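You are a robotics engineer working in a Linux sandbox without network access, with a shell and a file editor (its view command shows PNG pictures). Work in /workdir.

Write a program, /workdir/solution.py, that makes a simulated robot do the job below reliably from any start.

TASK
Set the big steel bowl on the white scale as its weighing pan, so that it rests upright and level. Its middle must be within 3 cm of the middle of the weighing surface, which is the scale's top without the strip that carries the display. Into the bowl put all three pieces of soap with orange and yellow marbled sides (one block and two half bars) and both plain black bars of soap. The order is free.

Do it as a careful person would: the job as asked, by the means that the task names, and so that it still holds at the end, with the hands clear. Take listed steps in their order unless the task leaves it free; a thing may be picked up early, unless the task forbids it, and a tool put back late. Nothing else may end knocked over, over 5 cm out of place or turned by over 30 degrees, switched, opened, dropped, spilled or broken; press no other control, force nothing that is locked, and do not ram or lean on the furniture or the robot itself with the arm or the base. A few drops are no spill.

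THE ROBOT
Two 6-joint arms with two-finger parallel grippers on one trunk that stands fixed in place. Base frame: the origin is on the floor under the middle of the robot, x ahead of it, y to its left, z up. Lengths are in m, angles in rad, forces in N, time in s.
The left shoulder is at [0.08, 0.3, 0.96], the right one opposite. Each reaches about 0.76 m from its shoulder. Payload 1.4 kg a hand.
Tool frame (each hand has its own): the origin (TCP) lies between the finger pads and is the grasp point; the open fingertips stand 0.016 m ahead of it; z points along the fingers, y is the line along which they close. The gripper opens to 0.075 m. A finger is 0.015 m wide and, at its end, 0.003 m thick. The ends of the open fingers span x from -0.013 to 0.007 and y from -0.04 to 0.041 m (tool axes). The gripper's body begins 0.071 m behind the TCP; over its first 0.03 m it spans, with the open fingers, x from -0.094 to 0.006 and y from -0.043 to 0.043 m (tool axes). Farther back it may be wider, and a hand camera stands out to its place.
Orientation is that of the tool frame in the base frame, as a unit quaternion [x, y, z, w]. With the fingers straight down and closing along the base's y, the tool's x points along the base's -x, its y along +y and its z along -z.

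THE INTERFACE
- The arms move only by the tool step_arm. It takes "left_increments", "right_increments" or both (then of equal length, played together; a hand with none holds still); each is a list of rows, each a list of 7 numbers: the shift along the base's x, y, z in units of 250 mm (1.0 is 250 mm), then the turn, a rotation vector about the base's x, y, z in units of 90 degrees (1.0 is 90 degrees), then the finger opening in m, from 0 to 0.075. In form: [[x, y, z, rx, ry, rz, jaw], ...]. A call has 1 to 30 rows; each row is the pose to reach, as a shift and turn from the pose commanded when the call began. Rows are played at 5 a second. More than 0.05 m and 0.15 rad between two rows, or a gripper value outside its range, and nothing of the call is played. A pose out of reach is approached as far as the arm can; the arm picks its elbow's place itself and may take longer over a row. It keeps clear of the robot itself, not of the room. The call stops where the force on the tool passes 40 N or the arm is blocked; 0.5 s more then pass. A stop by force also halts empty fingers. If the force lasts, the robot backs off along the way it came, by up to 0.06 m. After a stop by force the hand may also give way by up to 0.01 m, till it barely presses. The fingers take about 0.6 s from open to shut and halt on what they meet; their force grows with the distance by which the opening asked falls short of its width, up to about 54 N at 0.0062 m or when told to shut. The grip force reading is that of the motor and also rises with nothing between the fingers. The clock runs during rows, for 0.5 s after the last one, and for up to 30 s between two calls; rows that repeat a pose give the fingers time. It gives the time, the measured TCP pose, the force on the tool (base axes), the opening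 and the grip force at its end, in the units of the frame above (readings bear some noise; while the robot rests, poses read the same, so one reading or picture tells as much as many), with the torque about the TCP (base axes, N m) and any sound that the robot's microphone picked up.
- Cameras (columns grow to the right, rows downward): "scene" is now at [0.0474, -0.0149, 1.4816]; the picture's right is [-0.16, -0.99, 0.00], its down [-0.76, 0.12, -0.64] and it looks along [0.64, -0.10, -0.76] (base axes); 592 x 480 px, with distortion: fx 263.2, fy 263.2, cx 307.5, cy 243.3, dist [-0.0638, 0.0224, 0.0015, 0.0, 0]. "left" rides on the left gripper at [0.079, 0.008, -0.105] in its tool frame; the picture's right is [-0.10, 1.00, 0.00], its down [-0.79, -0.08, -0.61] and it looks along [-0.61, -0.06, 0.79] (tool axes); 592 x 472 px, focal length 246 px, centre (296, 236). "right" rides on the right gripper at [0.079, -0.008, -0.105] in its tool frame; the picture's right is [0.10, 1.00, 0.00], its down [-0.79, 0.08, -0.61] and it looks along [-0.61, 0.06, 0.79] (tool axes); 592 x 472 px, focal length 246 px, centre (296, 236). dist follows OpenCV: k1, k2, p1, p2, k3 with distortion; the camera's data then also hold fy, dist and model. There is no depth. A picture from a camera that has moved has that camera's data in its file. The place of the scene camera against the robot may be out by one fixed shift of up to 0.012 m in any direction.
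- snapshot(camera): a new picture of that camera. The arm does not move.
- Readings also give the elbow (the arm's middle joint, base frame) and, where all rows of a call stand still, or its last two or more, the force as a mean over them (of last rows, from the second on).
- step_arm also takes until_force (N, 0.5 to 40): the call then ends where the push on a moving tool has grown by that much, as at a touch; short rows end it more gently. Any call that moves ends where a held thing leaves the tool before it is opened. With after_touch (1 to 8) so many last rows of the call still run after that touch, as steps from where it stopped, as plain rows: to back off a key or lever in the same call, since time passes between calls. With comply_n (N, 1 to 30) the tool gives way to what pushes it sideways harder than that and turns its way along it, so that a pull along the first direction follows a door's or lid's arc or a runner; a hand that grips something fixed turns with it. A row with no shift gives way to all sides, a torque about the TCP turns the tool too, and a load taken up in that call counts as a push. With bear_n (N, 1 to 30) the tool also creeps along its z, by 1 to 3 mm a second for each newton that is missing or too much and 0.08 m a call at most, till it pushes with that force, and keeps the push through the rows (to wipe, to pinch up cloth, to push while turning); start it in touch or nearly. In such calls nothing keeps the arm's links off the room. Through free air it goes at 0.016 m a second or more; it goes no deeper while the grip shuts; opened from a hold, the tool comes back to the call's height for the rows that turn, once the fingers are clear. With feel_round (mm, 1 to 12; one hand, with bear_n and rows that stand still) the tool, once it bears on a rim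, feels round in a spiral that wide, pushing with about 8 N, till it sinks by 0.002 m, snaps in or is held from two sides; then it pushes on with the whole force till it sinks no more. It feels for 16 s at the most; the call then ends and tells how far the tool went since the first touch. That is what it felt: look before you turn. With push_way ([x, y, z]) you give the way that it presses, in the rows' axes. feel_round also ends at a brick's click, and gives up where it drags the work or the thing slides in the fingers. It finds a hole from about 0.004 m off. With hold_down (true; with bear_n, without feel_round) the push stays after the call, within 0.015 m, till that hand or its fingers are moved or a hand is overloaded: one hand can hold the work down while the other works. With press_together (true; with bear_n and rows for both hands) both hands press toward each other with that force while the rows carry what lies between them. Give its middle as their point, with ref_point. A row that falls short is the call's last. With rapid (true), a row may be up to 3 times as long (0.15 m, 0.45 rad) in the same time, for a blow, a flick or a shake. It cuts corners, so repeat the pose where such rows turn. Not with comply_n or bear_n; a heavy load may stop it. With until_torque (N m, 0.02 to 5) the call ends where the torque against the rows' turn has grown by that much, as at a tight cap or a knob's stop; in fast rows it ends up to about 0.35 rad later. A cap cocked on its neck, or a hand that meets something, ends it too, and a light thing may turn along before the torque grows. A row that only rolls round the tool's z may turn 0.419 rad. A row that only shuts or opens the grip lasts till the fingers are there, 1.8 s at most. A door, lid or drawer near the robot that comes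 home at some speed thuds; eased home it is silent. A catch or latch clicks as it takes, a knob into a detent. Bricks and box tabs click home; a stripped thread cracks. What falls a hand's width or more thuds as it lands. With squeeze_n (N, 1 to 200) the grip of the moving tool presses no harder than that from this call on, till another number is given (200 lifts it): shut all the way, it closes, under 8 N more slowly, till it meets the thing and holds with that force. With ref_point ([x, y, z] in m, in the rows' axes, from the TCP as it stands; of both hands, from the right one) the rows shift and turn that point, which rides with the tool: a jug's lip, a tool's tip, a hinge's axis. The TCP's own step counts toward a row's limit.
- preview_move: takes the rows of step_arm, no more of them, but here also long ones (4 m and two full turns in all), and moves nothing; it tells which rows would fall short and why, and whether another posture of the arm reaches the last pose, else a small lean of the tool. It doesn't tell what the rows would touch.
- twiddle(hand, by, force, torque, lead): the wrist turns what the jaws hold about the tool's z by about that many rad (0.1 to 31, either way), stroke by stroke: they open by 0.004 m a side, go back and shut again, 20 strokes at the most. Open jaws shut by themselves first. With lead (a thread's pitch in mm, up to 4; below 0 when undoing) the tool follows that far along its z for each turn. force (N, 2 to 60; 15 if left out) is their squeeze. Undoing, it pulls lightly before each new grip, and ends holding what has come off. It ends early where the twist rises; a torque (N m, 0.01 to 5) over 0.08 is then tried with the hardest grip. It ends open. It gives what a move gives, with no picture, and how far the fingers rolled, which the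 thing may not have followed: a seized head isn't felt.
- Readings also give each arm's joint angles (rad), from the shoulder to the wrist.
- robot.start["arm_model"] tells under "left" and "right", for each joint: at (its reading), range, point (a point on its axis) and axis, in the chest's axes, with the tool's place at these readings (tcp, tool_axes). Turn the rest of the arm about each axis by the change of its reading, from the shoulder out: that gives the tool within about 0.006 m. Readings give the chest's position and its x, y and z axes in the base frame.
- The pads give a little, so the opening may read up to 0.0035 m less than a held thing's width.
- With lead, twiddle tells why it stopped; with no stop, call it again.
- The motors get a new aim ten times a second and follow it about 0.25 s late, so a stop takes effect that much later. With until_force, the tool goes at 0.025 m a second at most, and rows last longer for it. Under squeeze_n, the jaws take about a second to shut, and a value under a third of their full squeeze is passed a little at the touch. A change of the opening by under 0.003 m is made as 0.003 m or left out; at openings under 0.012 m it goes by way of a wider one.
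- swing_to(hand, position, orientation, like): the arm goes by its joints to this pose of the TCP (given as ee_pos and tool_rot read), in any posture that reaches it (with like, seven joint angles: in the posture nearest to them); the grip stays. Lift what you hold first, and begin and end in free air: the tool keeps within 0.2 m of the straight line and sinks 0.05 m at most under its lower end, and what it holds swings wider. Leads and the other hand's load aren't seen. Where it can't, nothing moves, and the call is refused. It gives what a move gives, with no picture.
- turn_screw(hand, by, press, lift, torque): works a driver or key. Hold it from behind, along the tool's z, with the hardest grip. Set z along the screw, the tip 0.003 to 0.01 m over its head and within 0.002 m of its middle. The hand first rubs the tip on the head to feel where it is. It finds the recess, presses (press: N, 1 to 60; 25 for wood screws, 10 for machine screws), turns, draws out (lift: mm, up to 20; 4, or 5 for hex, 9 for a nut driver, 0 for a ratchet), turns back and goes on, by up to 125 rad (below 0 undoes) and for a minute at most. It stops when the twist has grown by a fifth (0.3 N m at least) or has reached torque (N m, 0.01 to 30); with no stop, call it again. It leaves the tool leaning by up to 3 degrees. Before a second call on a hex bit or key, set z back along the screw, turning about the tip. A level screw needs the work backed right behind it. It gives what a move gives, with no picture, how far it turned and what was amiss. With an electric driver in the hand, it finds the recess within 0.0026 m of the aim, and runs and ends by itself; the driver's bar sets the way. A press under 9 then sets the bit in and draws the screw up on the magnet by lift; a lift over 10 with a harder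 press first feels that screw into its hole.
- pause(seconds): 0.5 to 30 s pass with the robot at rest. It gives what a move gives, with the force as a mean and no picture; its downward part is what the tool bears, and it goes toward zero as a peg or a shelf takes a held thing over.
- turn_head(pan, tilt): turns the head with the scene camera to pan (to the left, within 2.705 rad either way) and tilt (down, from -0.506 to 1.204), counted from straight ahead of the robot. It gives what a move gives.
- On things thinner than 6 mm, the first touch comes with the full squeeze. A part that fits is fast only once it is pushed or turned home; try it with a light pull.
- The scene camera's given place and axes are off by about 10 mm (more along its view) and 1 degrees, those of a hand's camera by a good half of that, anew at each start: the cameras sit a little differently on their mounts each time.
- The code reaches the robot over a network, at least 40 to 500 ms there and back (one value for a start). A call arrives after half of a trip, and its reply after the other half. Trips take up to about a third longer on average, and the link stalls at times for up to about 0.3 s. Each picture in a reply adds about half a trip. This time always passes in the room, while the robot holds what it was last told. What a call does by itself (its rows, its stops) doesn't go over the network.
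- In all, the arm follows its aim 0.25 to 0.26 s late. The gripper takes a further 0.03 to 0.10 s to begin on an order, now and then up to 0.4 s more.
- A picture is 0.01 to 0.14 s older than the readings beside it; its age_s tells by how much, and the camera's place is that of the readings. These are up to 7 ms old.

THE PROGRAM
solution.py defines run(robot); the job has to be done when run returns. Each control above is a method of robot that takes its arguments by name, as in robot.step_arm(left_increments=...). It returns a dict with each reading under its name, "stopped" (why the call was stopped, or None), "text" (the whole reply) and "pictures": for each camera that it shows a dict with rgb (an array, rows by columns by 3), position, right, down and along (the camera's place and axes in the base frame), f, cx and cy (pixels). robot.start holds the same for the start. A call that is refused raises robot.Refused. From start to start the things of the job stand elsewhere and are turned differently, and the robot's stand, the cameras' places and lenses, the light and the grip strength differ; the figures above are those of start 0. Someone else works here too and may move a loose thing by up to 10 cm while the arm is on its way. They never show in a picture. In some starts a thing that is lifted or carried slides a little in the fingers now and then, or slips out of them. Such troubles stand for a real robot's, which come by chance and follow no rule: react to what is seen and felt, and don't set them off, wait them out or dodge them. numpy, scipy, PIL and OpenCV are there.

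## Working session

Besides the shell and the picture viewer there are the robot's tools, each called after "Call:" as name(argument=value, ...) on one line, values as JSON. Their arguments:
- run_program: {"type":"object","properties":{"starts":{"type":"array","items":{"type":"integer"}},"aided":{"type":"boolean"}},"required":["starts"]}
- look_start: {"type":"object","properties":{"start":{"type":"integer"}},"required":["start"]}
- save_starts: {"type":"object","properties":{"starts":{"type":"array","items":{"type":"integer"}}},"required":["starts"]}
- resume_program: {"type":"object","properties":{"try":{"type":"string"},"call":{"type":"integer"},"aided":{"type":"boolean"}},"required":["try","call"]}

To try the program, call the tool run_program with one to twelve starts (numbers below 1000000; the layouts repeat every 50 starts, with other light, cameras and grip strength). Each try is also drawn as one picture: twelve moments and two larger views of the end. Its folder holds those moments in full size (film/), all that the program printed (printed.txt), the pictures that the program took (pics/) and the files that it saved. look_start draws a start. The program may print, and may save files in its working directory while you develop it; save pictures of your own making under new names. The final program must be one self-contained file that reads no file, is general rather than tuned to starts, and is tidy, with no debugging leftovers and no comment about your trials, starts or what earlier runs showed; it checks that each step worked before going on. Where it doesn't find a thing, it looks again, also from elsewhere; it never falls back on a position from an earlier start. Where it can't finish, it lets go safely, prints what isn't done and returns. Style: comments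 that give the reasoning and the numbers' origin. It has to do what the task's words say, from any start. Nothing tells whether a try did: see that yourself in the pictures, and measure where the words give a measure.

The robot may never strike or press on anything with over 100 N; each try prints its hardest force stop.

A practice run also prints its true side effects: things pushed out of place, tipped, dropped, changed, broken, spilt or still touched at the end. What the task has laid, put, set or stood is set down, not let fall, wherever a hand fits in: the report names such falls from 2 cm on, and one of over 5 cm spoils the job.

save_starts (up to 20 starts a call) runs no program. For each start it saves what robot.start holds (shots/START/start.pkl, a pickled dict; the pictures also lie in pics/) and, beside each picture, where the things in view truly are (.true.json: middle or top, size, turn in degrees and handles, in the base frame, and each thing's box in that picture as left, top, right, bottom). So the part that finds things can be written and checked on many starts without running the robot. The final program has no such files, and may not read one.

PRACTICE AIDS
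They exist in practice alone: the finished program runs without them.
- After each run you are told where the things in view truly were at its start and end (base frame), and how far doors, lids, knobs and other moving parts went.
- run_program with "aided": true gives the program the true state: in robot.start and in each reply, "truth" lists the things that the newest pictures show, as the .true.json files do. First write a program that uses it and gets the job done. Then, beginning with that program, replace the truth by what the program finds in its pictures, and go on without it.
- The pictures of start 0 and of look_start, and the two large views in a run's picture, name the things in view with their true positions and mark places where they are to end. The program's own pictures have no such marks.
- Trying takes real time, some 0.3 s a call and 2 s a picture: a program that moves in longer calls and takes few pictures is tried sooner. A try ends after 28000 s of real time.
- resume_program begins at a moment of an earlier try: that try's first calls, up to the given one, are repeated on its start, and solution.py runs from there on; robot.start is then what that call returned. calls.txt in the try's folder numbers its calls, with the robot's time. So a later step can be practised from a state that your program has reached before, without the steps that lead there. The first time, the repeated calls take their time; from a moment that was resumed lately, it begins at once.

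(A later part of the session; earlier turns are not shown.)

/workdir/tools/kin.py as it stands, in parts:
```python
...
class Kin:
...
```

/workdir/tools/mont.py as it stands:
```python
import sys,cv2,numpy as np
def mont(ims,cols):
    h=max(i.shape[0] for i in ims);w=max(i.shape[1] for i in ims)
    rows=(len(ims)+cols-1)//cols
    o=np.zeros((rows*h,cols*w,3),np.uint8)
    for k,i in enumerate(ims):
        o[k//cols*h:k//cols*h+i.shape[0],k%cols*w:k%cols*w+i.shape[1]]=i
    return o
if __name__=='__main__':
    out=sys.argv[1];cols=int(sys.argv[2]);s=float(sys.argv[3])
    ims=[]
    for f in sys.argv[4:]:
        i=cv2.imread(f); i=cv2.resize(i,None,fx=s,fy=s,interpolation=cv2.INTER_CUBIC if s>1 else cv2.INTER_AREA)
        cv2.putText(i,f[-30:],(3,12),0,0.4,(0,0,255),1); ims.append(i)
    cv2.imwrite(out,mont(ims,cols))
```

View /workdir/view/a.png

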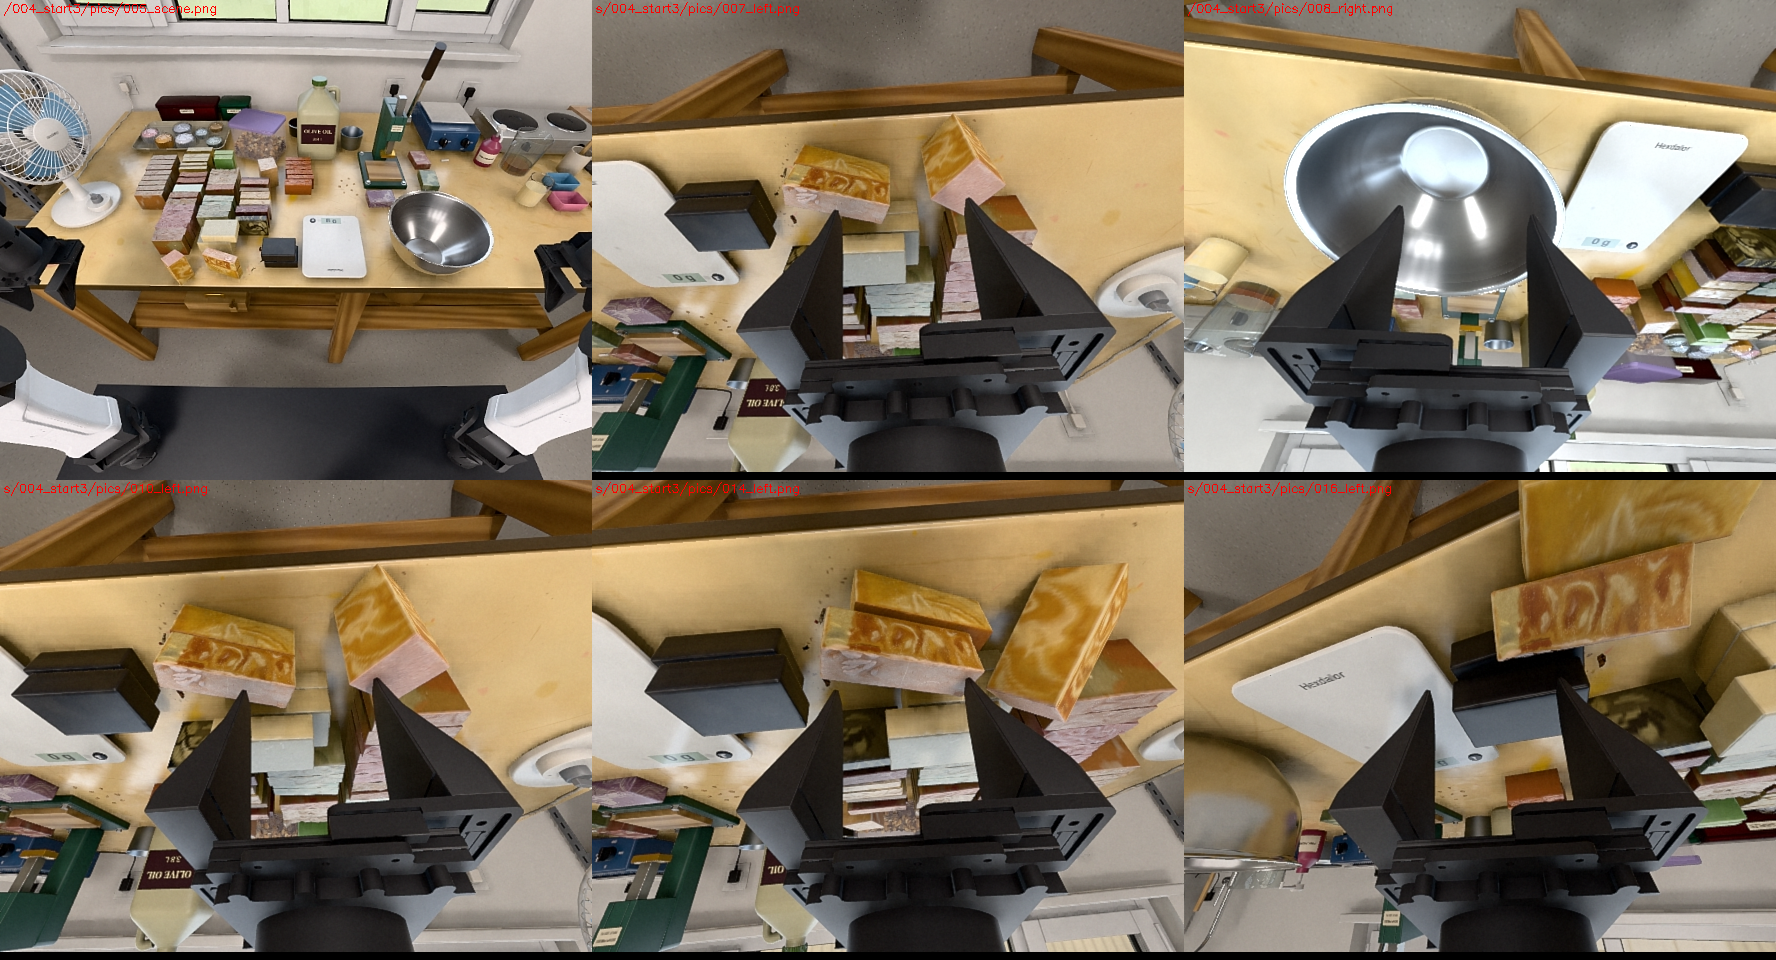

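View /workdir/view/b.png

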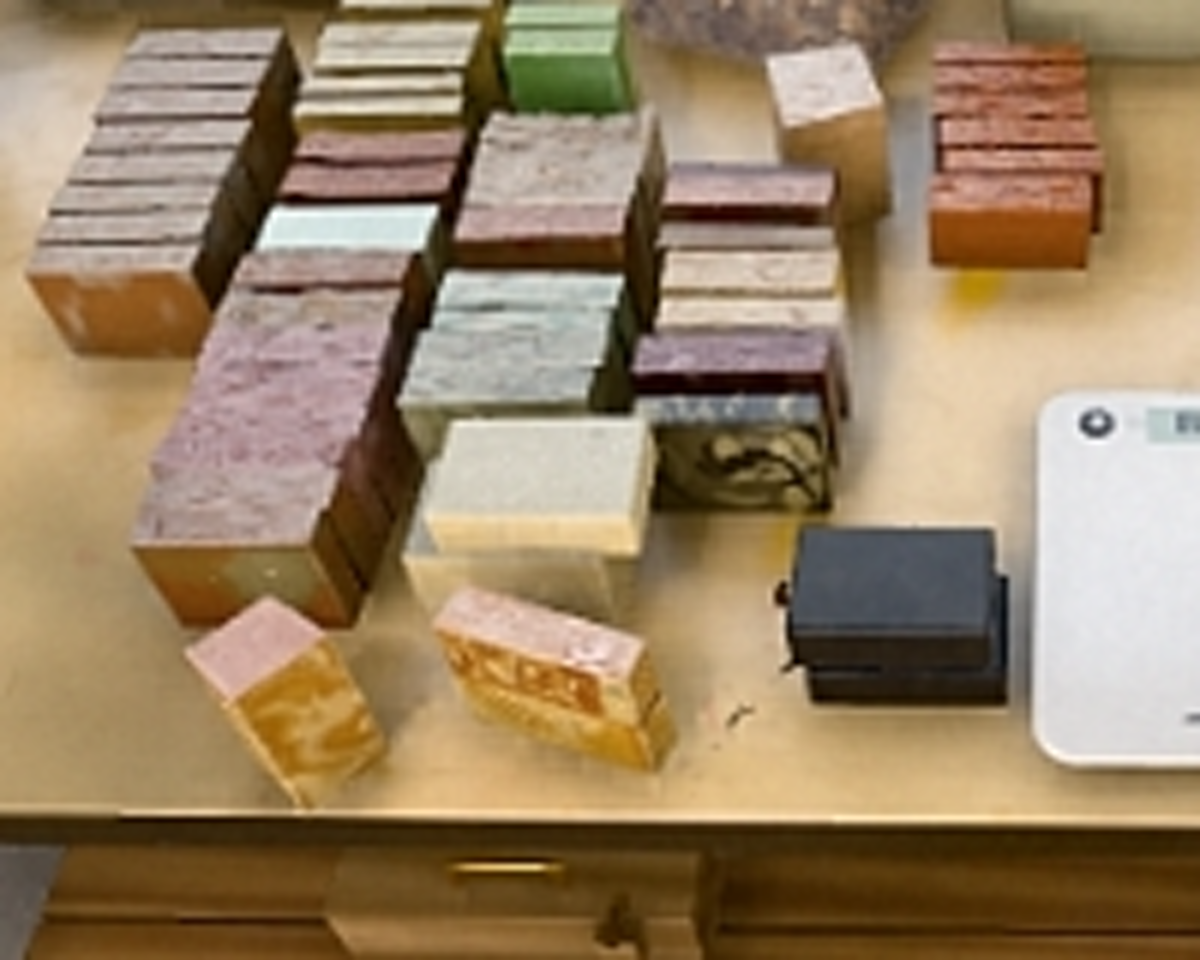

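```bash
cd /workdir; python3 - <<'E'
import pickle
L=pickle.load(open('runs/004_start3/log.pkl','rb'))
for r in L:
    t=r.get('truth')
    if t:
        th=t if isinstance(t,list) else t
        print(r['time'],list(r['pictures']),[ (o['centre'],o['yaw']) for o in (th if isinstance(th,list) else []) if 'bowl' in o['name']], type(t))
print(L[4]['truth'][:2] if isinstance(L[4]['truth'],list) else L[4]['truth'])
E
cat > tools/explib.py <<'E'
import numpy as np, pickle
from scipy.spatial.transform import Rotation as Rot
np.set_printoptions(precision=4,suppress=True,linewidth=200)
def rv(v): return Rot.from_rotvec(v).as_matrix()
def lg(R): return Rot.from_matrix(R).as_rotvec()
DOWN=np.diag([-1.,1,-1])
def ori(yaw,tilt,roll=0): return rv([0,0,yaw])@rv([0,-tilt,0])@DOWN@rv([0,0,roll])
class X:
    def __init__(s,robot):
        s.r=robot;s.last=robot.start;s.log=[robot.start]
        s.cmd={h:list(s.pose(h)) for h in('left','right')}
        s.jaw={h:min(0.075,s.last[h+'_gripper_width']) for h in s.cmd}
        s.k={h:Kin(robot.start['arm_model'][h]) for h in s.cmd} if 'arm_model' in robot.start else None
    def pose(s,h): return np.array(s.last[h+'_ee_pos']),Rot.from_quat(s.last[h+'_tool_rot']).as_matrix()
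    def go(s,h,p=None,R=None,jaw=None,step=0.035,hold=0,quiet=False,**kw):
        p0,R0=s.cmd[h]; p=p0 if p is None else np.array(p,float); R=R0 if R is None else R
        if jaw is not None:s.jaw[h]=jaw
        n=int(min(30-hold,np.ceil(max(1,np.linalg.norm(p-p0)/step,np.linalg.norm(lg(R@R0.T))/(step*3.4)))))
        d=(p-p0)/0.25;r=lg(R@R0.T)/(np.pi/2)
        rows=[list(d*k/n)+list(r*k/n)+[s.jaw[h]] for k in list(range(1,n+1))+[n]*hold]
        a=s.r.step_arm(**{h+'_increments':rows},**kw); s.last=a; s.cmd[h]=[p,R]
        a['cmd']=(h,p,R);s.log.append(a)
        pm,Rm=s.pose(h)
        extra=[l for l in a['text'].split('\n') if not any(k in l for k in('ee_pos','tool_rot','ft_force','wrist_torque','gripper_width','grasp_force','joint angles','elbow','chest','head pan','joints allow','time:'))]
        if not quiet: print(f"{a['time']:.1f}",h,p,'err',np.round((pm-p)*1000,1),np.round(np.degrees(lg(Rm@R.T)),1),'F',a[h+'_ft_force'],'T',a[h+'_wrist_torque'],'w',a[h+'_gripper_width'],a[h+'_grasp_force'],a['stopped'] or '',extra or '')
        if a['stopped'] or 'out of reach' in a['text']: s.cmd[h]=[pm,Rm]
        return a
    def snap(s,c):
        a=s.r.snapshot(camera=c);a['state']=s.last;s.log.append(a);return a
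    def head(s,pan,tilt): s.last=s.r.turn_head(pan=pan,tilt=tilt)
    def save(s): pickle.dump(s.log,open('log.pkl','wb'))
E
cat > tools/mk.sh <<'E'
#!/bin/bash
cat /workdir/tools/kin.py /workdir/tools/explib.py $1 > /workdir/solution.py
E
chmod +x tools/mk.sh; mkdir -p exp; cat > exp/e1.py <<'E'
def run(robot):
    x=X(robot)
    x.go('left',[0.30,0.3,1.02],ori(0,0.3));x.go('right',[0.30,-0.3,1.02],ori(0,0.3))
    x.go('left',[0.33,0.3,1.15],ori(0,0.9));x.go('right',[0.33,-0.3,1.15],ori(0,0.9))
    x.head(0,0.9)
    x.go('right',[0.36,0.0,1.15],ori(1.2,1.3));x.snap('scene')
    x.go('right',R=ori(1.2,1.3,1.4));x.snap('scene')
    x.go('left',[0.38,0.2,1.25],ori(-1.0,1.0,0));x.snap('left')
    x.go('right',R=ori(1.2,1.3,-1.4));x.snap('scene');x.snap('left')
    x.go('right',R=ori(1.2,1.3,-0.7),jaw=0.03);x.snap('scene')
    x.go('right',[0.40,-0.02,1.15],R=ori(0.4,1.0,-1.0),jaw=0.075);x.snap('scene');x.snap('left')
    x.go('right',[0.40,-0.02,1.15],R=ori(0.4,1.0,0.5),jaw=0.075);x.snap('scene');x.snap('left')
    for j in (0.075,0.058,0.04,0.025,0.0):
        x.go('right',jaw=j,hold=3);x.snap('right')
    x.save()
E
tools/mk.sh exp/e1.py
```

```text
0.0 ['scene', 'right', 'left'] [([0.517, -0.355, 0.922], -8.0)] <class 'list'>
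2.0 [] [([0.509, -0.341, 0.922], -37.0)] <class 'list'>
3.7 [] [([0.509, -0.341, 0.922], -37.0)] <class 'list'>
5.0 [] [([0.509, -0.341, 0.922], -37.0)] <class 'list'>Traceback (most recent call last):
  File "<stdin>", line 7, in <module>
KeyError: 'time'
```

Call:
run_program(starts=[0], aided=true)

```text
start 0: the program ran to its end; ended at 40 s after 32 calls; force stops 0; side effects: none; picture: runs/005_start0/film.png
truly, at the start (base frame, m): steel mixing bowl middle [0.596, -0.368, 0.922], turned 3.0 degrees; kitchen scale pan top [0.612, -0.08, 0.878], turned 90.0 degrees; marbled soap half bar middle [0.546, 0.21, 0.916], turned -90.0 degrees; marbled soap half bar middle [0.545, 0.209, 0.879], turned -90.0 degrees; marbled soap bar middle [0.539, 0.356, 0.904], turned 81.0 degrees; tar soap bar middle [0.59, 0.067, 0.9], turned -90.0 degrees; tar soap bar middle [0.586, 0.061, 0.873], turned -90.0 degrees; clay soap bar middle [0.608, 0.364, 0.893], turned -90.0 degrees; plain soap bar middle [0.627, 0.241, 0.873], turned -90.0 degrees; plain soap bar middle [0.627, 0.24, 0.9], turned -90.0 degrees; clay soap bar middle [0.63, 0.364, 0.893], turned -90.0 degrees; plain soap bar middle [0.629, 0.223, 0.929], turned -90.0 degrees; rose soap bar middle [0.652, 0.365, 0.893], turned -90.0 degrees; rose soap bar middle [0.672, 0.364, 0.892], turned -90.0 degrees; sage soap bar middle [0.695, 0.26, 0.893], turned -90.0 degrees; rose soap bar middle [0.695, 0.364, 0.892], turned -90.0 degrees
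truly, at the end (base frame, m): steel mixing bowl middle [0.596, -0.368, 0.922], turned 3.0 degrees; kitchen scale pan top [0.612, -0.08, 0.878], turned 90.0 degrees; marbled soap half bar middle [0.546, 0.21, 0.916], turned -90.0 degrees; marbled soap half bar middle [0.545, 0.209, 0.879], turned -90.0 degrees; marbled soap bar middle [0.539, 0.356, 0.904], turned 81.0 degrees; tar soap bar middle [0.59, 0.067, 0.9], turned -90.0 degrees; tar soap bar middle [0.586, 0.061, 0.873], turned -90.0 degrees; kitchen scale middle [0.63, -0.08, 0.869], turned 90.0 degrees; plain soap bar middle [0.629, 0.223, 0.929], turned -90.0 degrees; charcoal soap bar middle [0.679, 0.149, 0.893], turned -90.0 degrees; kitchen scale tare button middle [0.716, -0.025, 0.879], slid to -0.0 (shut 0.0, open 0.002); plain soap bar middle [0.627, 0.24, 0.9], turned -90.0 degrees; plum soap bar middle [0.715, 0.152, 0.894], turned -90.0 degrees; plain soap bar middle [0.627, 0.241, 0.873], turned -90.0 degrees; clay soap bar middle [0.608, 0.364, 0.893], turned -90.0 degrees
truly, parts that move: kitchen scale tare button slides from 0 (shut) to 2 (open) mm: -0 at the start, -0 to -0 on the way, -0 at the end
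 1.02] err [1.  0.  0.7] [ 0.  -0.4 -0.2] F [0.3, -1.8, 0.1] T [0.02, -0.08, 0.08] w 0.0751 0.0  
3.0 right [ 0.3  -0.3   1.02] err [-0.1 -0.4 -3.1] [0.  0.6 0. ] F [-2.0, 0.5, -2.8] T [-0.01, -0.08, 0.02] w 0.0751 0.1  
4.9 left [0.33 0.3  1.15] err [-1.5 -0.4 -5.9] [0.2 1.  0.1] F [-0.5, 0.1, -2.7] T [-0.03, 0.02, 0.0] w 0.0751 0.0  
6.8 right [ 0.33 -0.3   1.15] err [-0.1 -0.7 -3.7] [-0.1  0.9 -0. ] F [2.1, 1.6, 2.6] T [-0.01, 0.12, -0.1] w 0.0751 0.1  
10.8 right [0.36 0.   1.15] err [-0.8 -2.9 -3.5] [-0.3  0.8 -0.8] F [-3.3, -3.5, -3.5] T [-0.03, 0.12, -0.02] w 0.0751 0.0  
14.1 right [0.36 0.   1.15] err [-0.8  0.8  3.2] [-0.1 -0.5  0.1] F [-0.2, 1.2, 3.0] T [-0.07, 0.0, -0.06] w 0.0751 0.1  
16.7 left [0.38 0.2  1.25] err [-2.6  5.2 -5.7] [ 0.  -0.3  3.4] F [-4.2, 0.0, -7.9] T [0.0, -0.04, 0.06] w 0.0751 0.1  ['left hand out of reach, approached as far as the arm can: row 9 (row 9: joint 4 at its end (1 is at the shoulder); short by 0.007 m and 0.052 rad)']
22.3 right [0.36 0.   1.15] err [ 1.2 -0.3 -2.3] [ 0.   0.7 -0.4] F [2.8, 0.8, 3.3] T [-0.03, 0.13, 0.04] w 0.0751 0.1  
24.5 right [0.36 0.   1.15] err [-1.4  0.1  0.9] [-0.1 -0.6  0. ] F [-3.5, -2.0, -2.6] T [0.0, -0.11, -0.03] w 0.0303 0.1  
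26.7 right [ 0.4  -0.02  1.15] err [ 0.2 -2.   0.2] [ 0.2 -0.5  0.5] F [-0.3, -3.8, -2.5] T [0.0, 0.0, 0.06] w 0.0751 0.1  
30.3 right [ 0.4  -0.02  1.15] err [ 0.8  0.5 -2.7] [-1.1  0.3  0.3] F [2.4, 3.5, 2.8] T [-0.1, 0.01, 0.01] w 0.0751 0.2  
32.0 right [ 0.4  -0.02  1.15] err [ 0.8  0.4 -2.8] [-1.1  0.3  0.3] F [2.1, 2.8, 3.0] T [-0.07, 0.0, 0.05] w 0.0751 0.0  ['left_mean force: [-2.57, -0.6, -4.16]', 'right_mean force: [2.18, 2.98, 2.67]']
33.9 right [ 0.4  -0.02  1.15] err [ 0.8  0.8 -3.5] [-0.9  0.2  0.1] F [2.9, 3.5, 3.1] T [-0.08, 0.02, 0.06] w 0.0581 0.0  ['left_mean force: [-2.54, -0.51, -4.2]', 'right_mean force: [2.63, 2.99, 3.04]']
35.7 right [ 0.4  -0.02  1.15] err [-0.5  0.6 -3.5] [-0.6  0.3  0.1] F [-0.4, 0.1, -1.9] T [-0.05, -0.01, 0.03] w 0.0401 0.1  ['left_mean force: [-2.26, -0.42, -3.74]', 'right_mean force: [0.23, 0.74, -0.19]']
37.5 right [ 0.4  -0.02  1.15] err [-0.3  0.6 -3.2] [-0.5  0.3  0.2] F [0.5, 1.6, -0.3] T [0.0, 0.04, -0.01] w 0.0252 0.0  ['left_mean force: [-2.27, -0.15, -3.81]', 'right_mean force: [0.29, 1.31, -0.01]']
39.5 right [ 0.4  -0.02  1.15] err [-0.3  0.6 -3. ] [-0.5  0.4  0.1] F [0.6, 1.0, 1.4] T [-0.01, 0.02, -0.03] w 0.0 41.9  ['left_mean force: [-2.2, -0.5, -3.57]', 'right_mean force: [1.12, 1.21, 0.67]']
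```

```bash
cd /workdir; python3 - <<'E'
import sys;sys.path.insert(0,'tools')
from mont import *
import glob
fs=sorted(glob.glob('runs/005_start0/pics/*.png'));print(fs)
ims=[]
for f in fs:
    if '000_' in f: continue
    i=cv2.imread(f)
    if 'scene' in f: i=cv2.resize(i[130:370,170:466],None,fx=2,fy=2,interpolation=cv2.INTER_CUBIC)
    i=(255*(i/255.)**0.65).astype(np.uint8)
    cv2.putText(i,f[-14:],(3,14),0,0.5,(0,0,255),1);ims.append(i)
cv2.imwrite('view/a.png',mont(ims[:9],3));cv2.imwrite('view/b.png',mont(ims[9:],3))
E
```

```text
['runs/005_start0/pics/000_left.png', 'runs/005_start0/pics/000_right.png', 'runs/005_start0/pics/000_scene.png', 'runs/005_start0/pics/008_scene.png', 'runs/005_start0/pics/010_scene.png', 'runs/005_start0/pics/012_left.png', 'runs/005_start0/pics/015_scene.png', 'runs/005_start0/pics/016_left.png', 'runs/005_start0/pics/018_scene.png', 'runs/005_start0/pics/020_scene.png', 'runs/005_start0/pics/021_left.png', 'runs/005_start0/pics/023_scene.png', 'runs/005_start0/pics/024_left.png', 'runs/005_start0/pics/026_right.png', 'runs/005_start0/pics/028_right.png', 'runs/005_start0/pics/031_right.png', 'runs/005_start0/pics/033_right.png', 'runs/005_start0/pics/035_right.png']
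```

View /workdir/view/a.png

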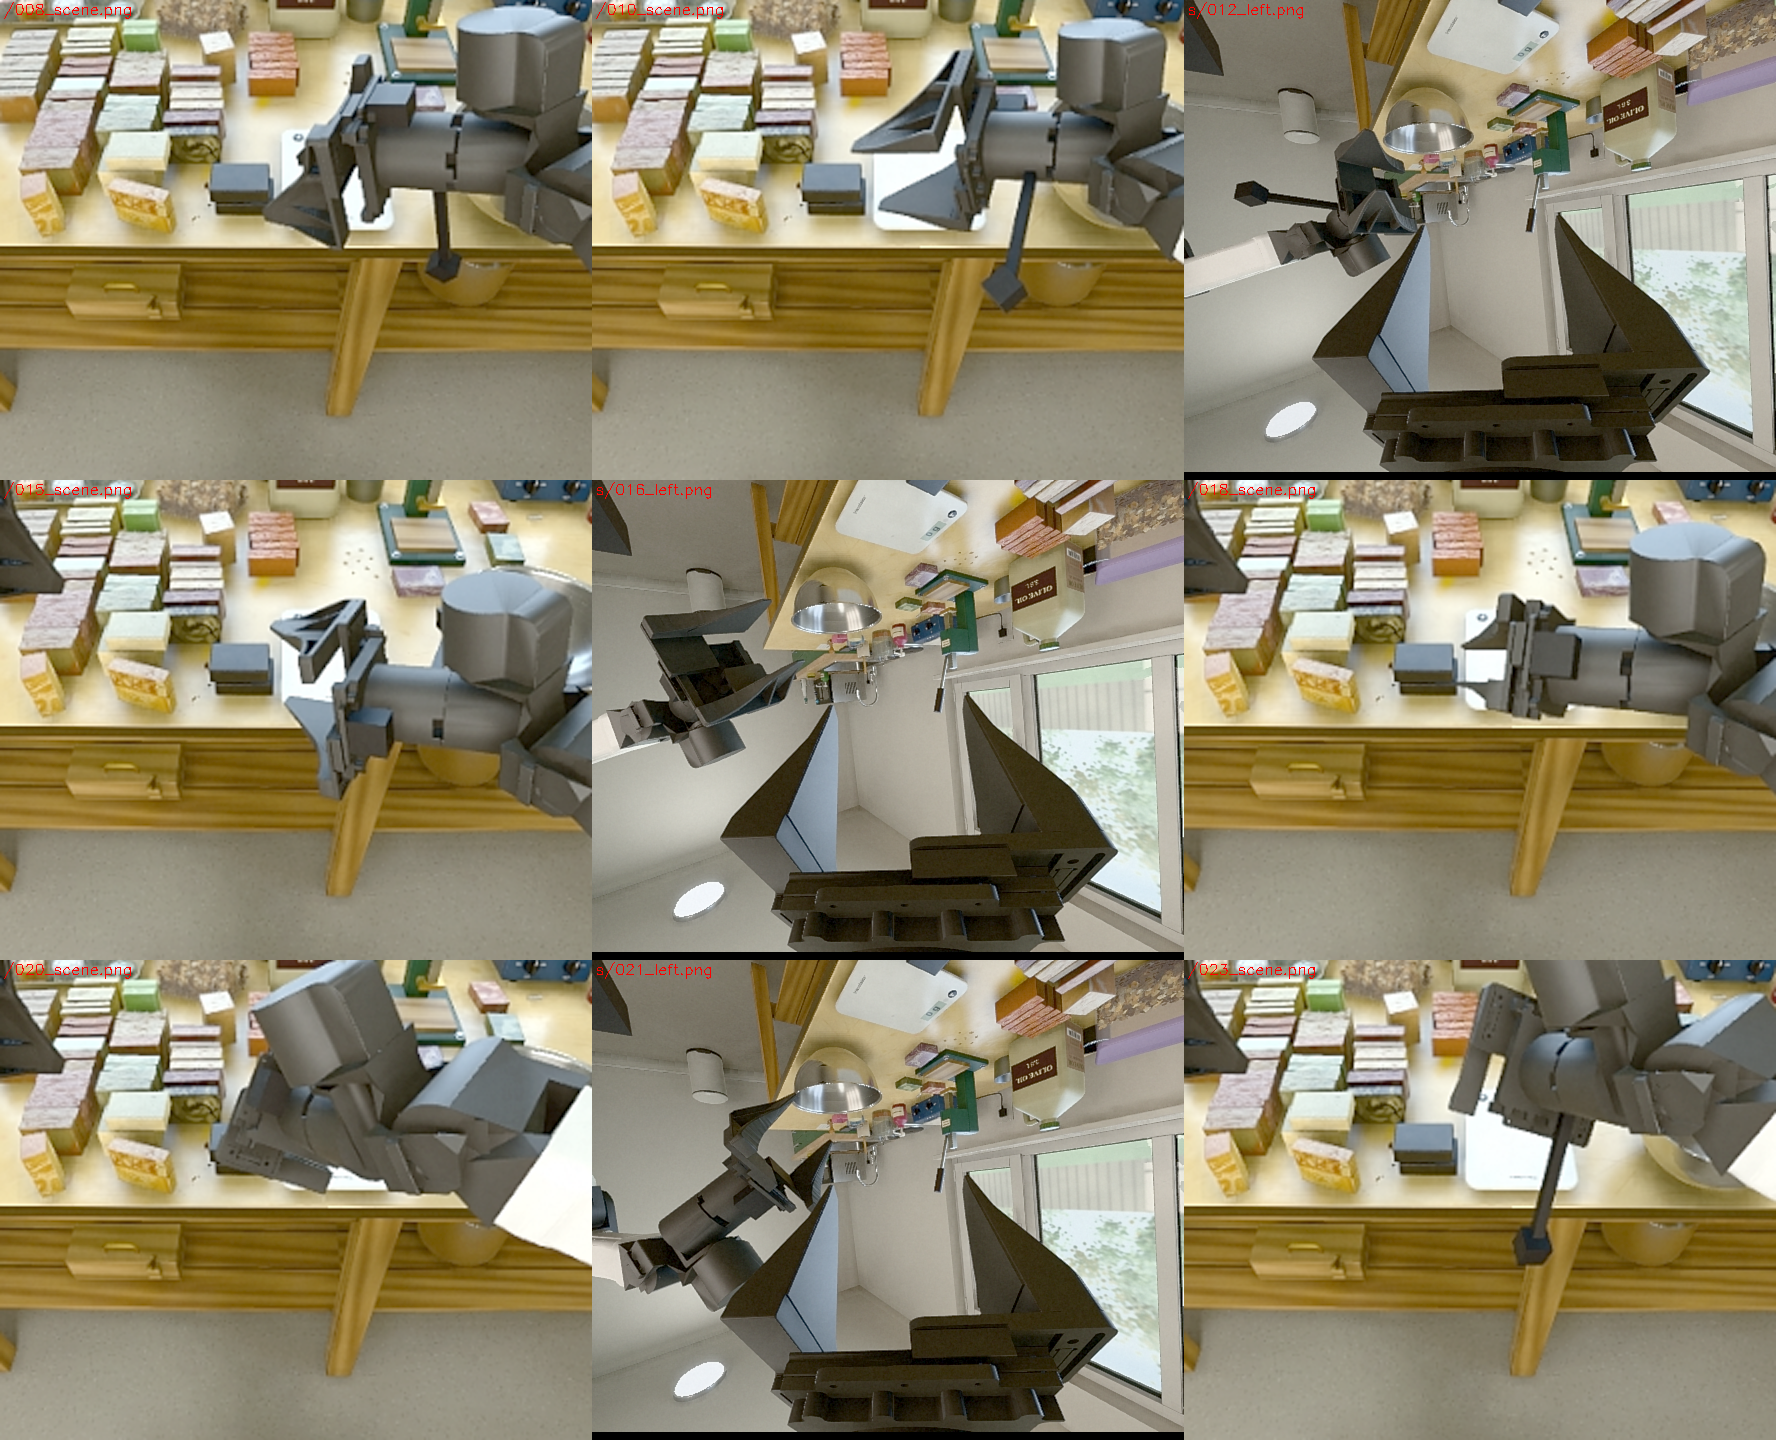

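View /workdir/view/b.png

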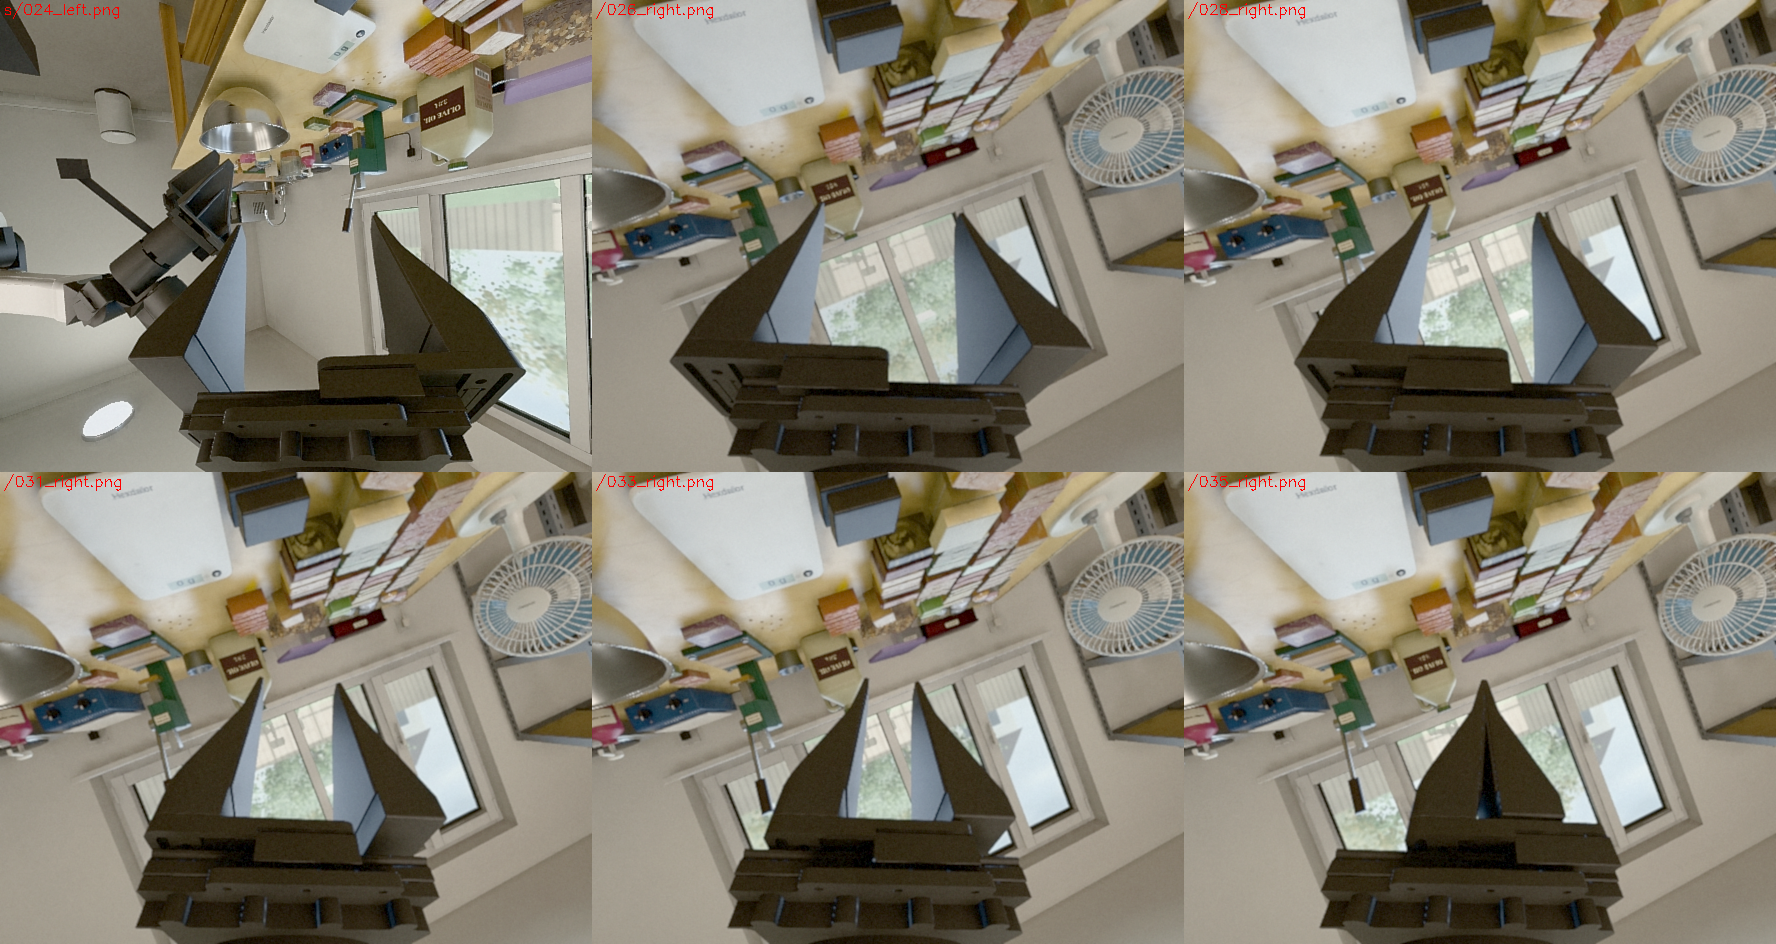

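```bash
cd /workdir; cat > tools/vis.py <<'E'
import numpy as np, cv2, pickle, sys
sys.path.insert(0,'/workdir/tools')
from mont import mont
from kin import *
np.set_printoptions(precision=4,suppress=True,linewidth=200)
def proj(c,P):
    R=np.array([c['right'],c['down'],c['along']]);q=(np.atleast_2d(P)-c['position'])@R.T
    x,y=q[:,0]/q[:,2],q[:,1]/q[:,2]
    if 'dist' in c:
        k1,k2,p1,p2,k3=c['dist'];r2=x*x+y*y;g=1+k1*r2+k2*r2**2+k3*r2**3
        x,y=x*g+2*p1*x*y+p2*(r2+2*x*x),y*g+p1*(r2+2*y*y)+2*p2*x*y
    return np.c_[c['cx']+c['f']*x,c['cy']+c.get('fy',c['f'])*y]
E12=[(a,b) for a in range(8) for b in range(a+1,8) if bin(a^b).count('1')==1]
SG=np.array([[(k>>2&1)*2-1,(k>>1&1)*2-1,(k&1)*2-1] for k in range(8)])
def wire(im,c,P,edges,col,s=1,off=(0,0)):
    u=((proj(c,P)-off+0.5)*s-0.5)*16
    for a,b in edges: cv2.line(im,tuple(map(int,u[a])),tuple(map(int,u[b])),col,1,cv2.LINE_AA,4)
E
cat > /tmp/g.py <<'E'
import sys;sys.path.insert(0,'/workdir/tools')
from vis import *
L=pickle.load(open('runs/005_start0/log.pkl','rb'))
ims=[]
for r in L[1:]:
    for n,c in r['pictures'].items():
        if n=='right':continue
        st=r['state'];p=np.array(st['right_ee_pos']);R=Rot.from_quat(st['right_tool_rot']).as_matrix();w=st['right_gripper_width']/2
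        s=4;u=proj(c,p+R@[-0.02,0,-0.08])[0].astype(int)
        x0=int(np.clip(u[0]-75,0,592-150));y0=int(np.clip(u[1]-75,0,472-150))
        im=cv2.resize(c['rgb'][y0:y0+150,x0:x0+150,::-1],None,fx=s,fy=s,interpolation=cv2.INTER_CUBIC);im=(255*(im/255.)**0.6).astype(np.uint8)
        W=lambda P,E,col:wire(im,c,np.array(P)@R.T+p,E,col,s,(x0,y0))
        for sg in(1,-1):
            F=[[-0.007,sg*w,0.016],[0.007,sg*w,0.016],[0.0,sg*w,-0.06],[-0.088,sg*w,-0.06],[0.0,sg*(w+0.03),-0.06],[-0.088,sg*(w+0.03),-0.06]]
            W(F,[(0,1),(1,2),(2,3),(3,0),(1,4),(0,5),(4,5),(2,4),(3,5)],(0,0,255))
        W(SG*[0.05,0.043,0.015]+[-0.044,0,-0.086],E12,(0,255,0))
        W(SG*0.0125+[0.085,-0.008,-0.113],E12,(255,0,255))
        a=np.linspace(0,2*np.pi,13)
        for z in(-0.1,-0.19): W(np.c_[-0.044+0.029*np.cos(a),0.029*np.sin(a),0*a+z],[(i,i+1) for i in range(12)],(255,255,0))
        ims.append(im)
cv2.imwrite('view/a.png',mont([ims[i] for i in(0,1,2,3,4,5,7,8,9)],3))
E
python3 /tmp/g.py
```

```text
(no output)
```

View /workdir/view/a.png

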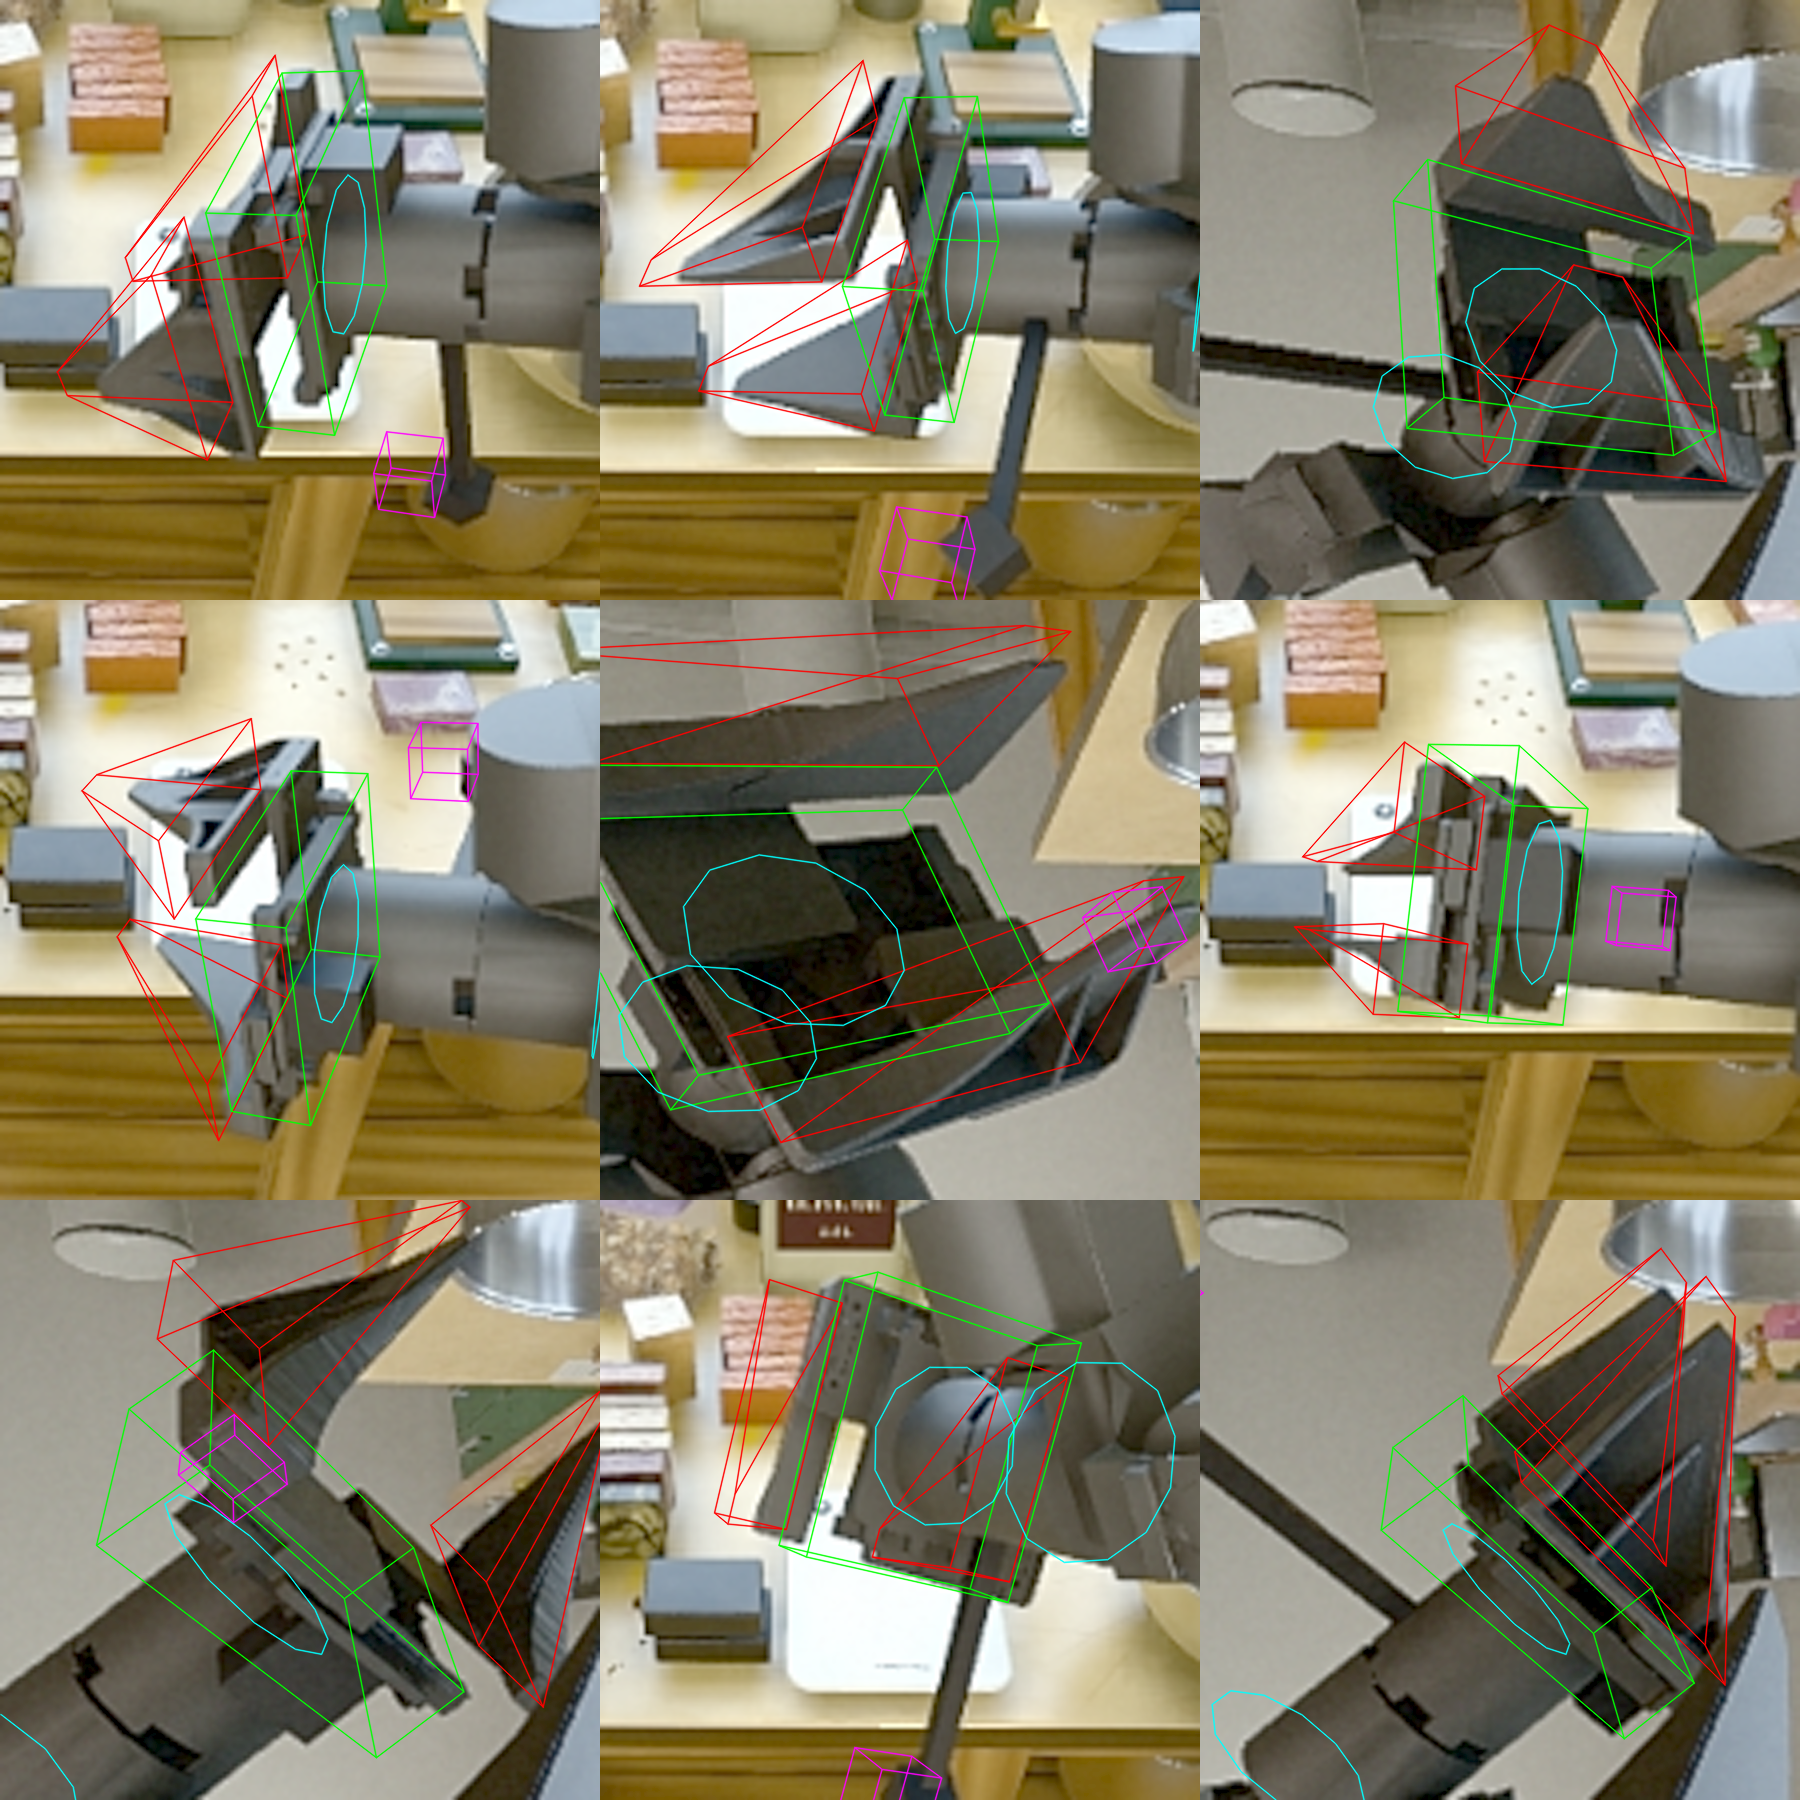

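```bash
cd /workdir; cat >> tools/explib.py <<'E'
def T(a,name): return [o for o in a['truth'] if name in o['name']]
def frame(y,z):
    z=np.array(z,float);z/=np.linalg.norm(z);y=np.array(y,float);y-=z*(y@z);y/=np.linalg.norm(y);return np.c_[np.cross(y,z),y,z]
def rise(x):
    for h in('left','right'):
        p=x.cmd[h][0];x.go(h,[p[0]-0.04,p[1],1.02],ori(0,0.3),quiet=True);x.go(h,[p[0]-0.03,p[1],1.12],ori(0,0.7),quiet=True)
def show(x,names=('bowl',),cam='scene'):
    a=x.snap(cam)
    for n in names: print('   truth',[(o['name'],o.get('centre'),o['yaw'],o.get('tilt'),o.get('foot_top_z')) for o in T(a,n)])
    return a
E
cat > exp/e2.py <<'E'
def run(robot):
    x=X(robot); rise(x); x.head(-0.25,0.9)
    a=show(x); b=np.array(T(a,'bowl')[0]['centre']); pan=np.array(T(a,'pan')[0]['top'])
    az=np.radians(-100); n=np.array([np.cos(az),np.sin(az),0]); lean=np.radians(15)
    up=np.array([0,0,1.]); wall=up*np.cos(lean)+n*np.sin(lean); nor=n*np.cos(lean)-up*np.sin(lean)
    R=frame(-nor,-wall)@rv([0,-0.7,0])
    rim=np.r_[b[:2],0.985]+n*0.122
    g=rim-wall*0.025
    print(x.k['right'].ik(g,R))
    x.go('right',rim+wall*0.07,R,jaw=0.05);x.snap('right')
    x.go('right',g,step=0.02);x.snap('right');show(x)
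    x.go('right',jaw=0,hold=4);x.snap('right');show(x)
    x.go('right',hold=3)
    x.go('right',g+up*0.03,step=0.01,hold=3);show(x)
    x.go('right',g+up*0.07,step=0.01,hold=3);x.snap('right');show(x)
    d=np.r_[pan[:2]-b[:2],0]
    x.go('right',g+up*0.07+d,step=0.02,hold=3);x.snap('right');show(x)
    x.go('right',g+up*0.04+d,step=0.01,hold=3);show(x)
    x.go('right',g+up*0.018+d,step=0.01,hold=3);show(x)
    x.go('right',g+up*0.008+d,step=0.01,hold=3);show(x)
    x.go('right',jaw=0.04,hold=4);show(x)
    x.go('right',g+up*0.018+d+wall*0.09,step=0.02);show(x);x.snap('right')
    x.save()
E
tools/mk.sh exp/e2.py
```

```text
(no output)
```

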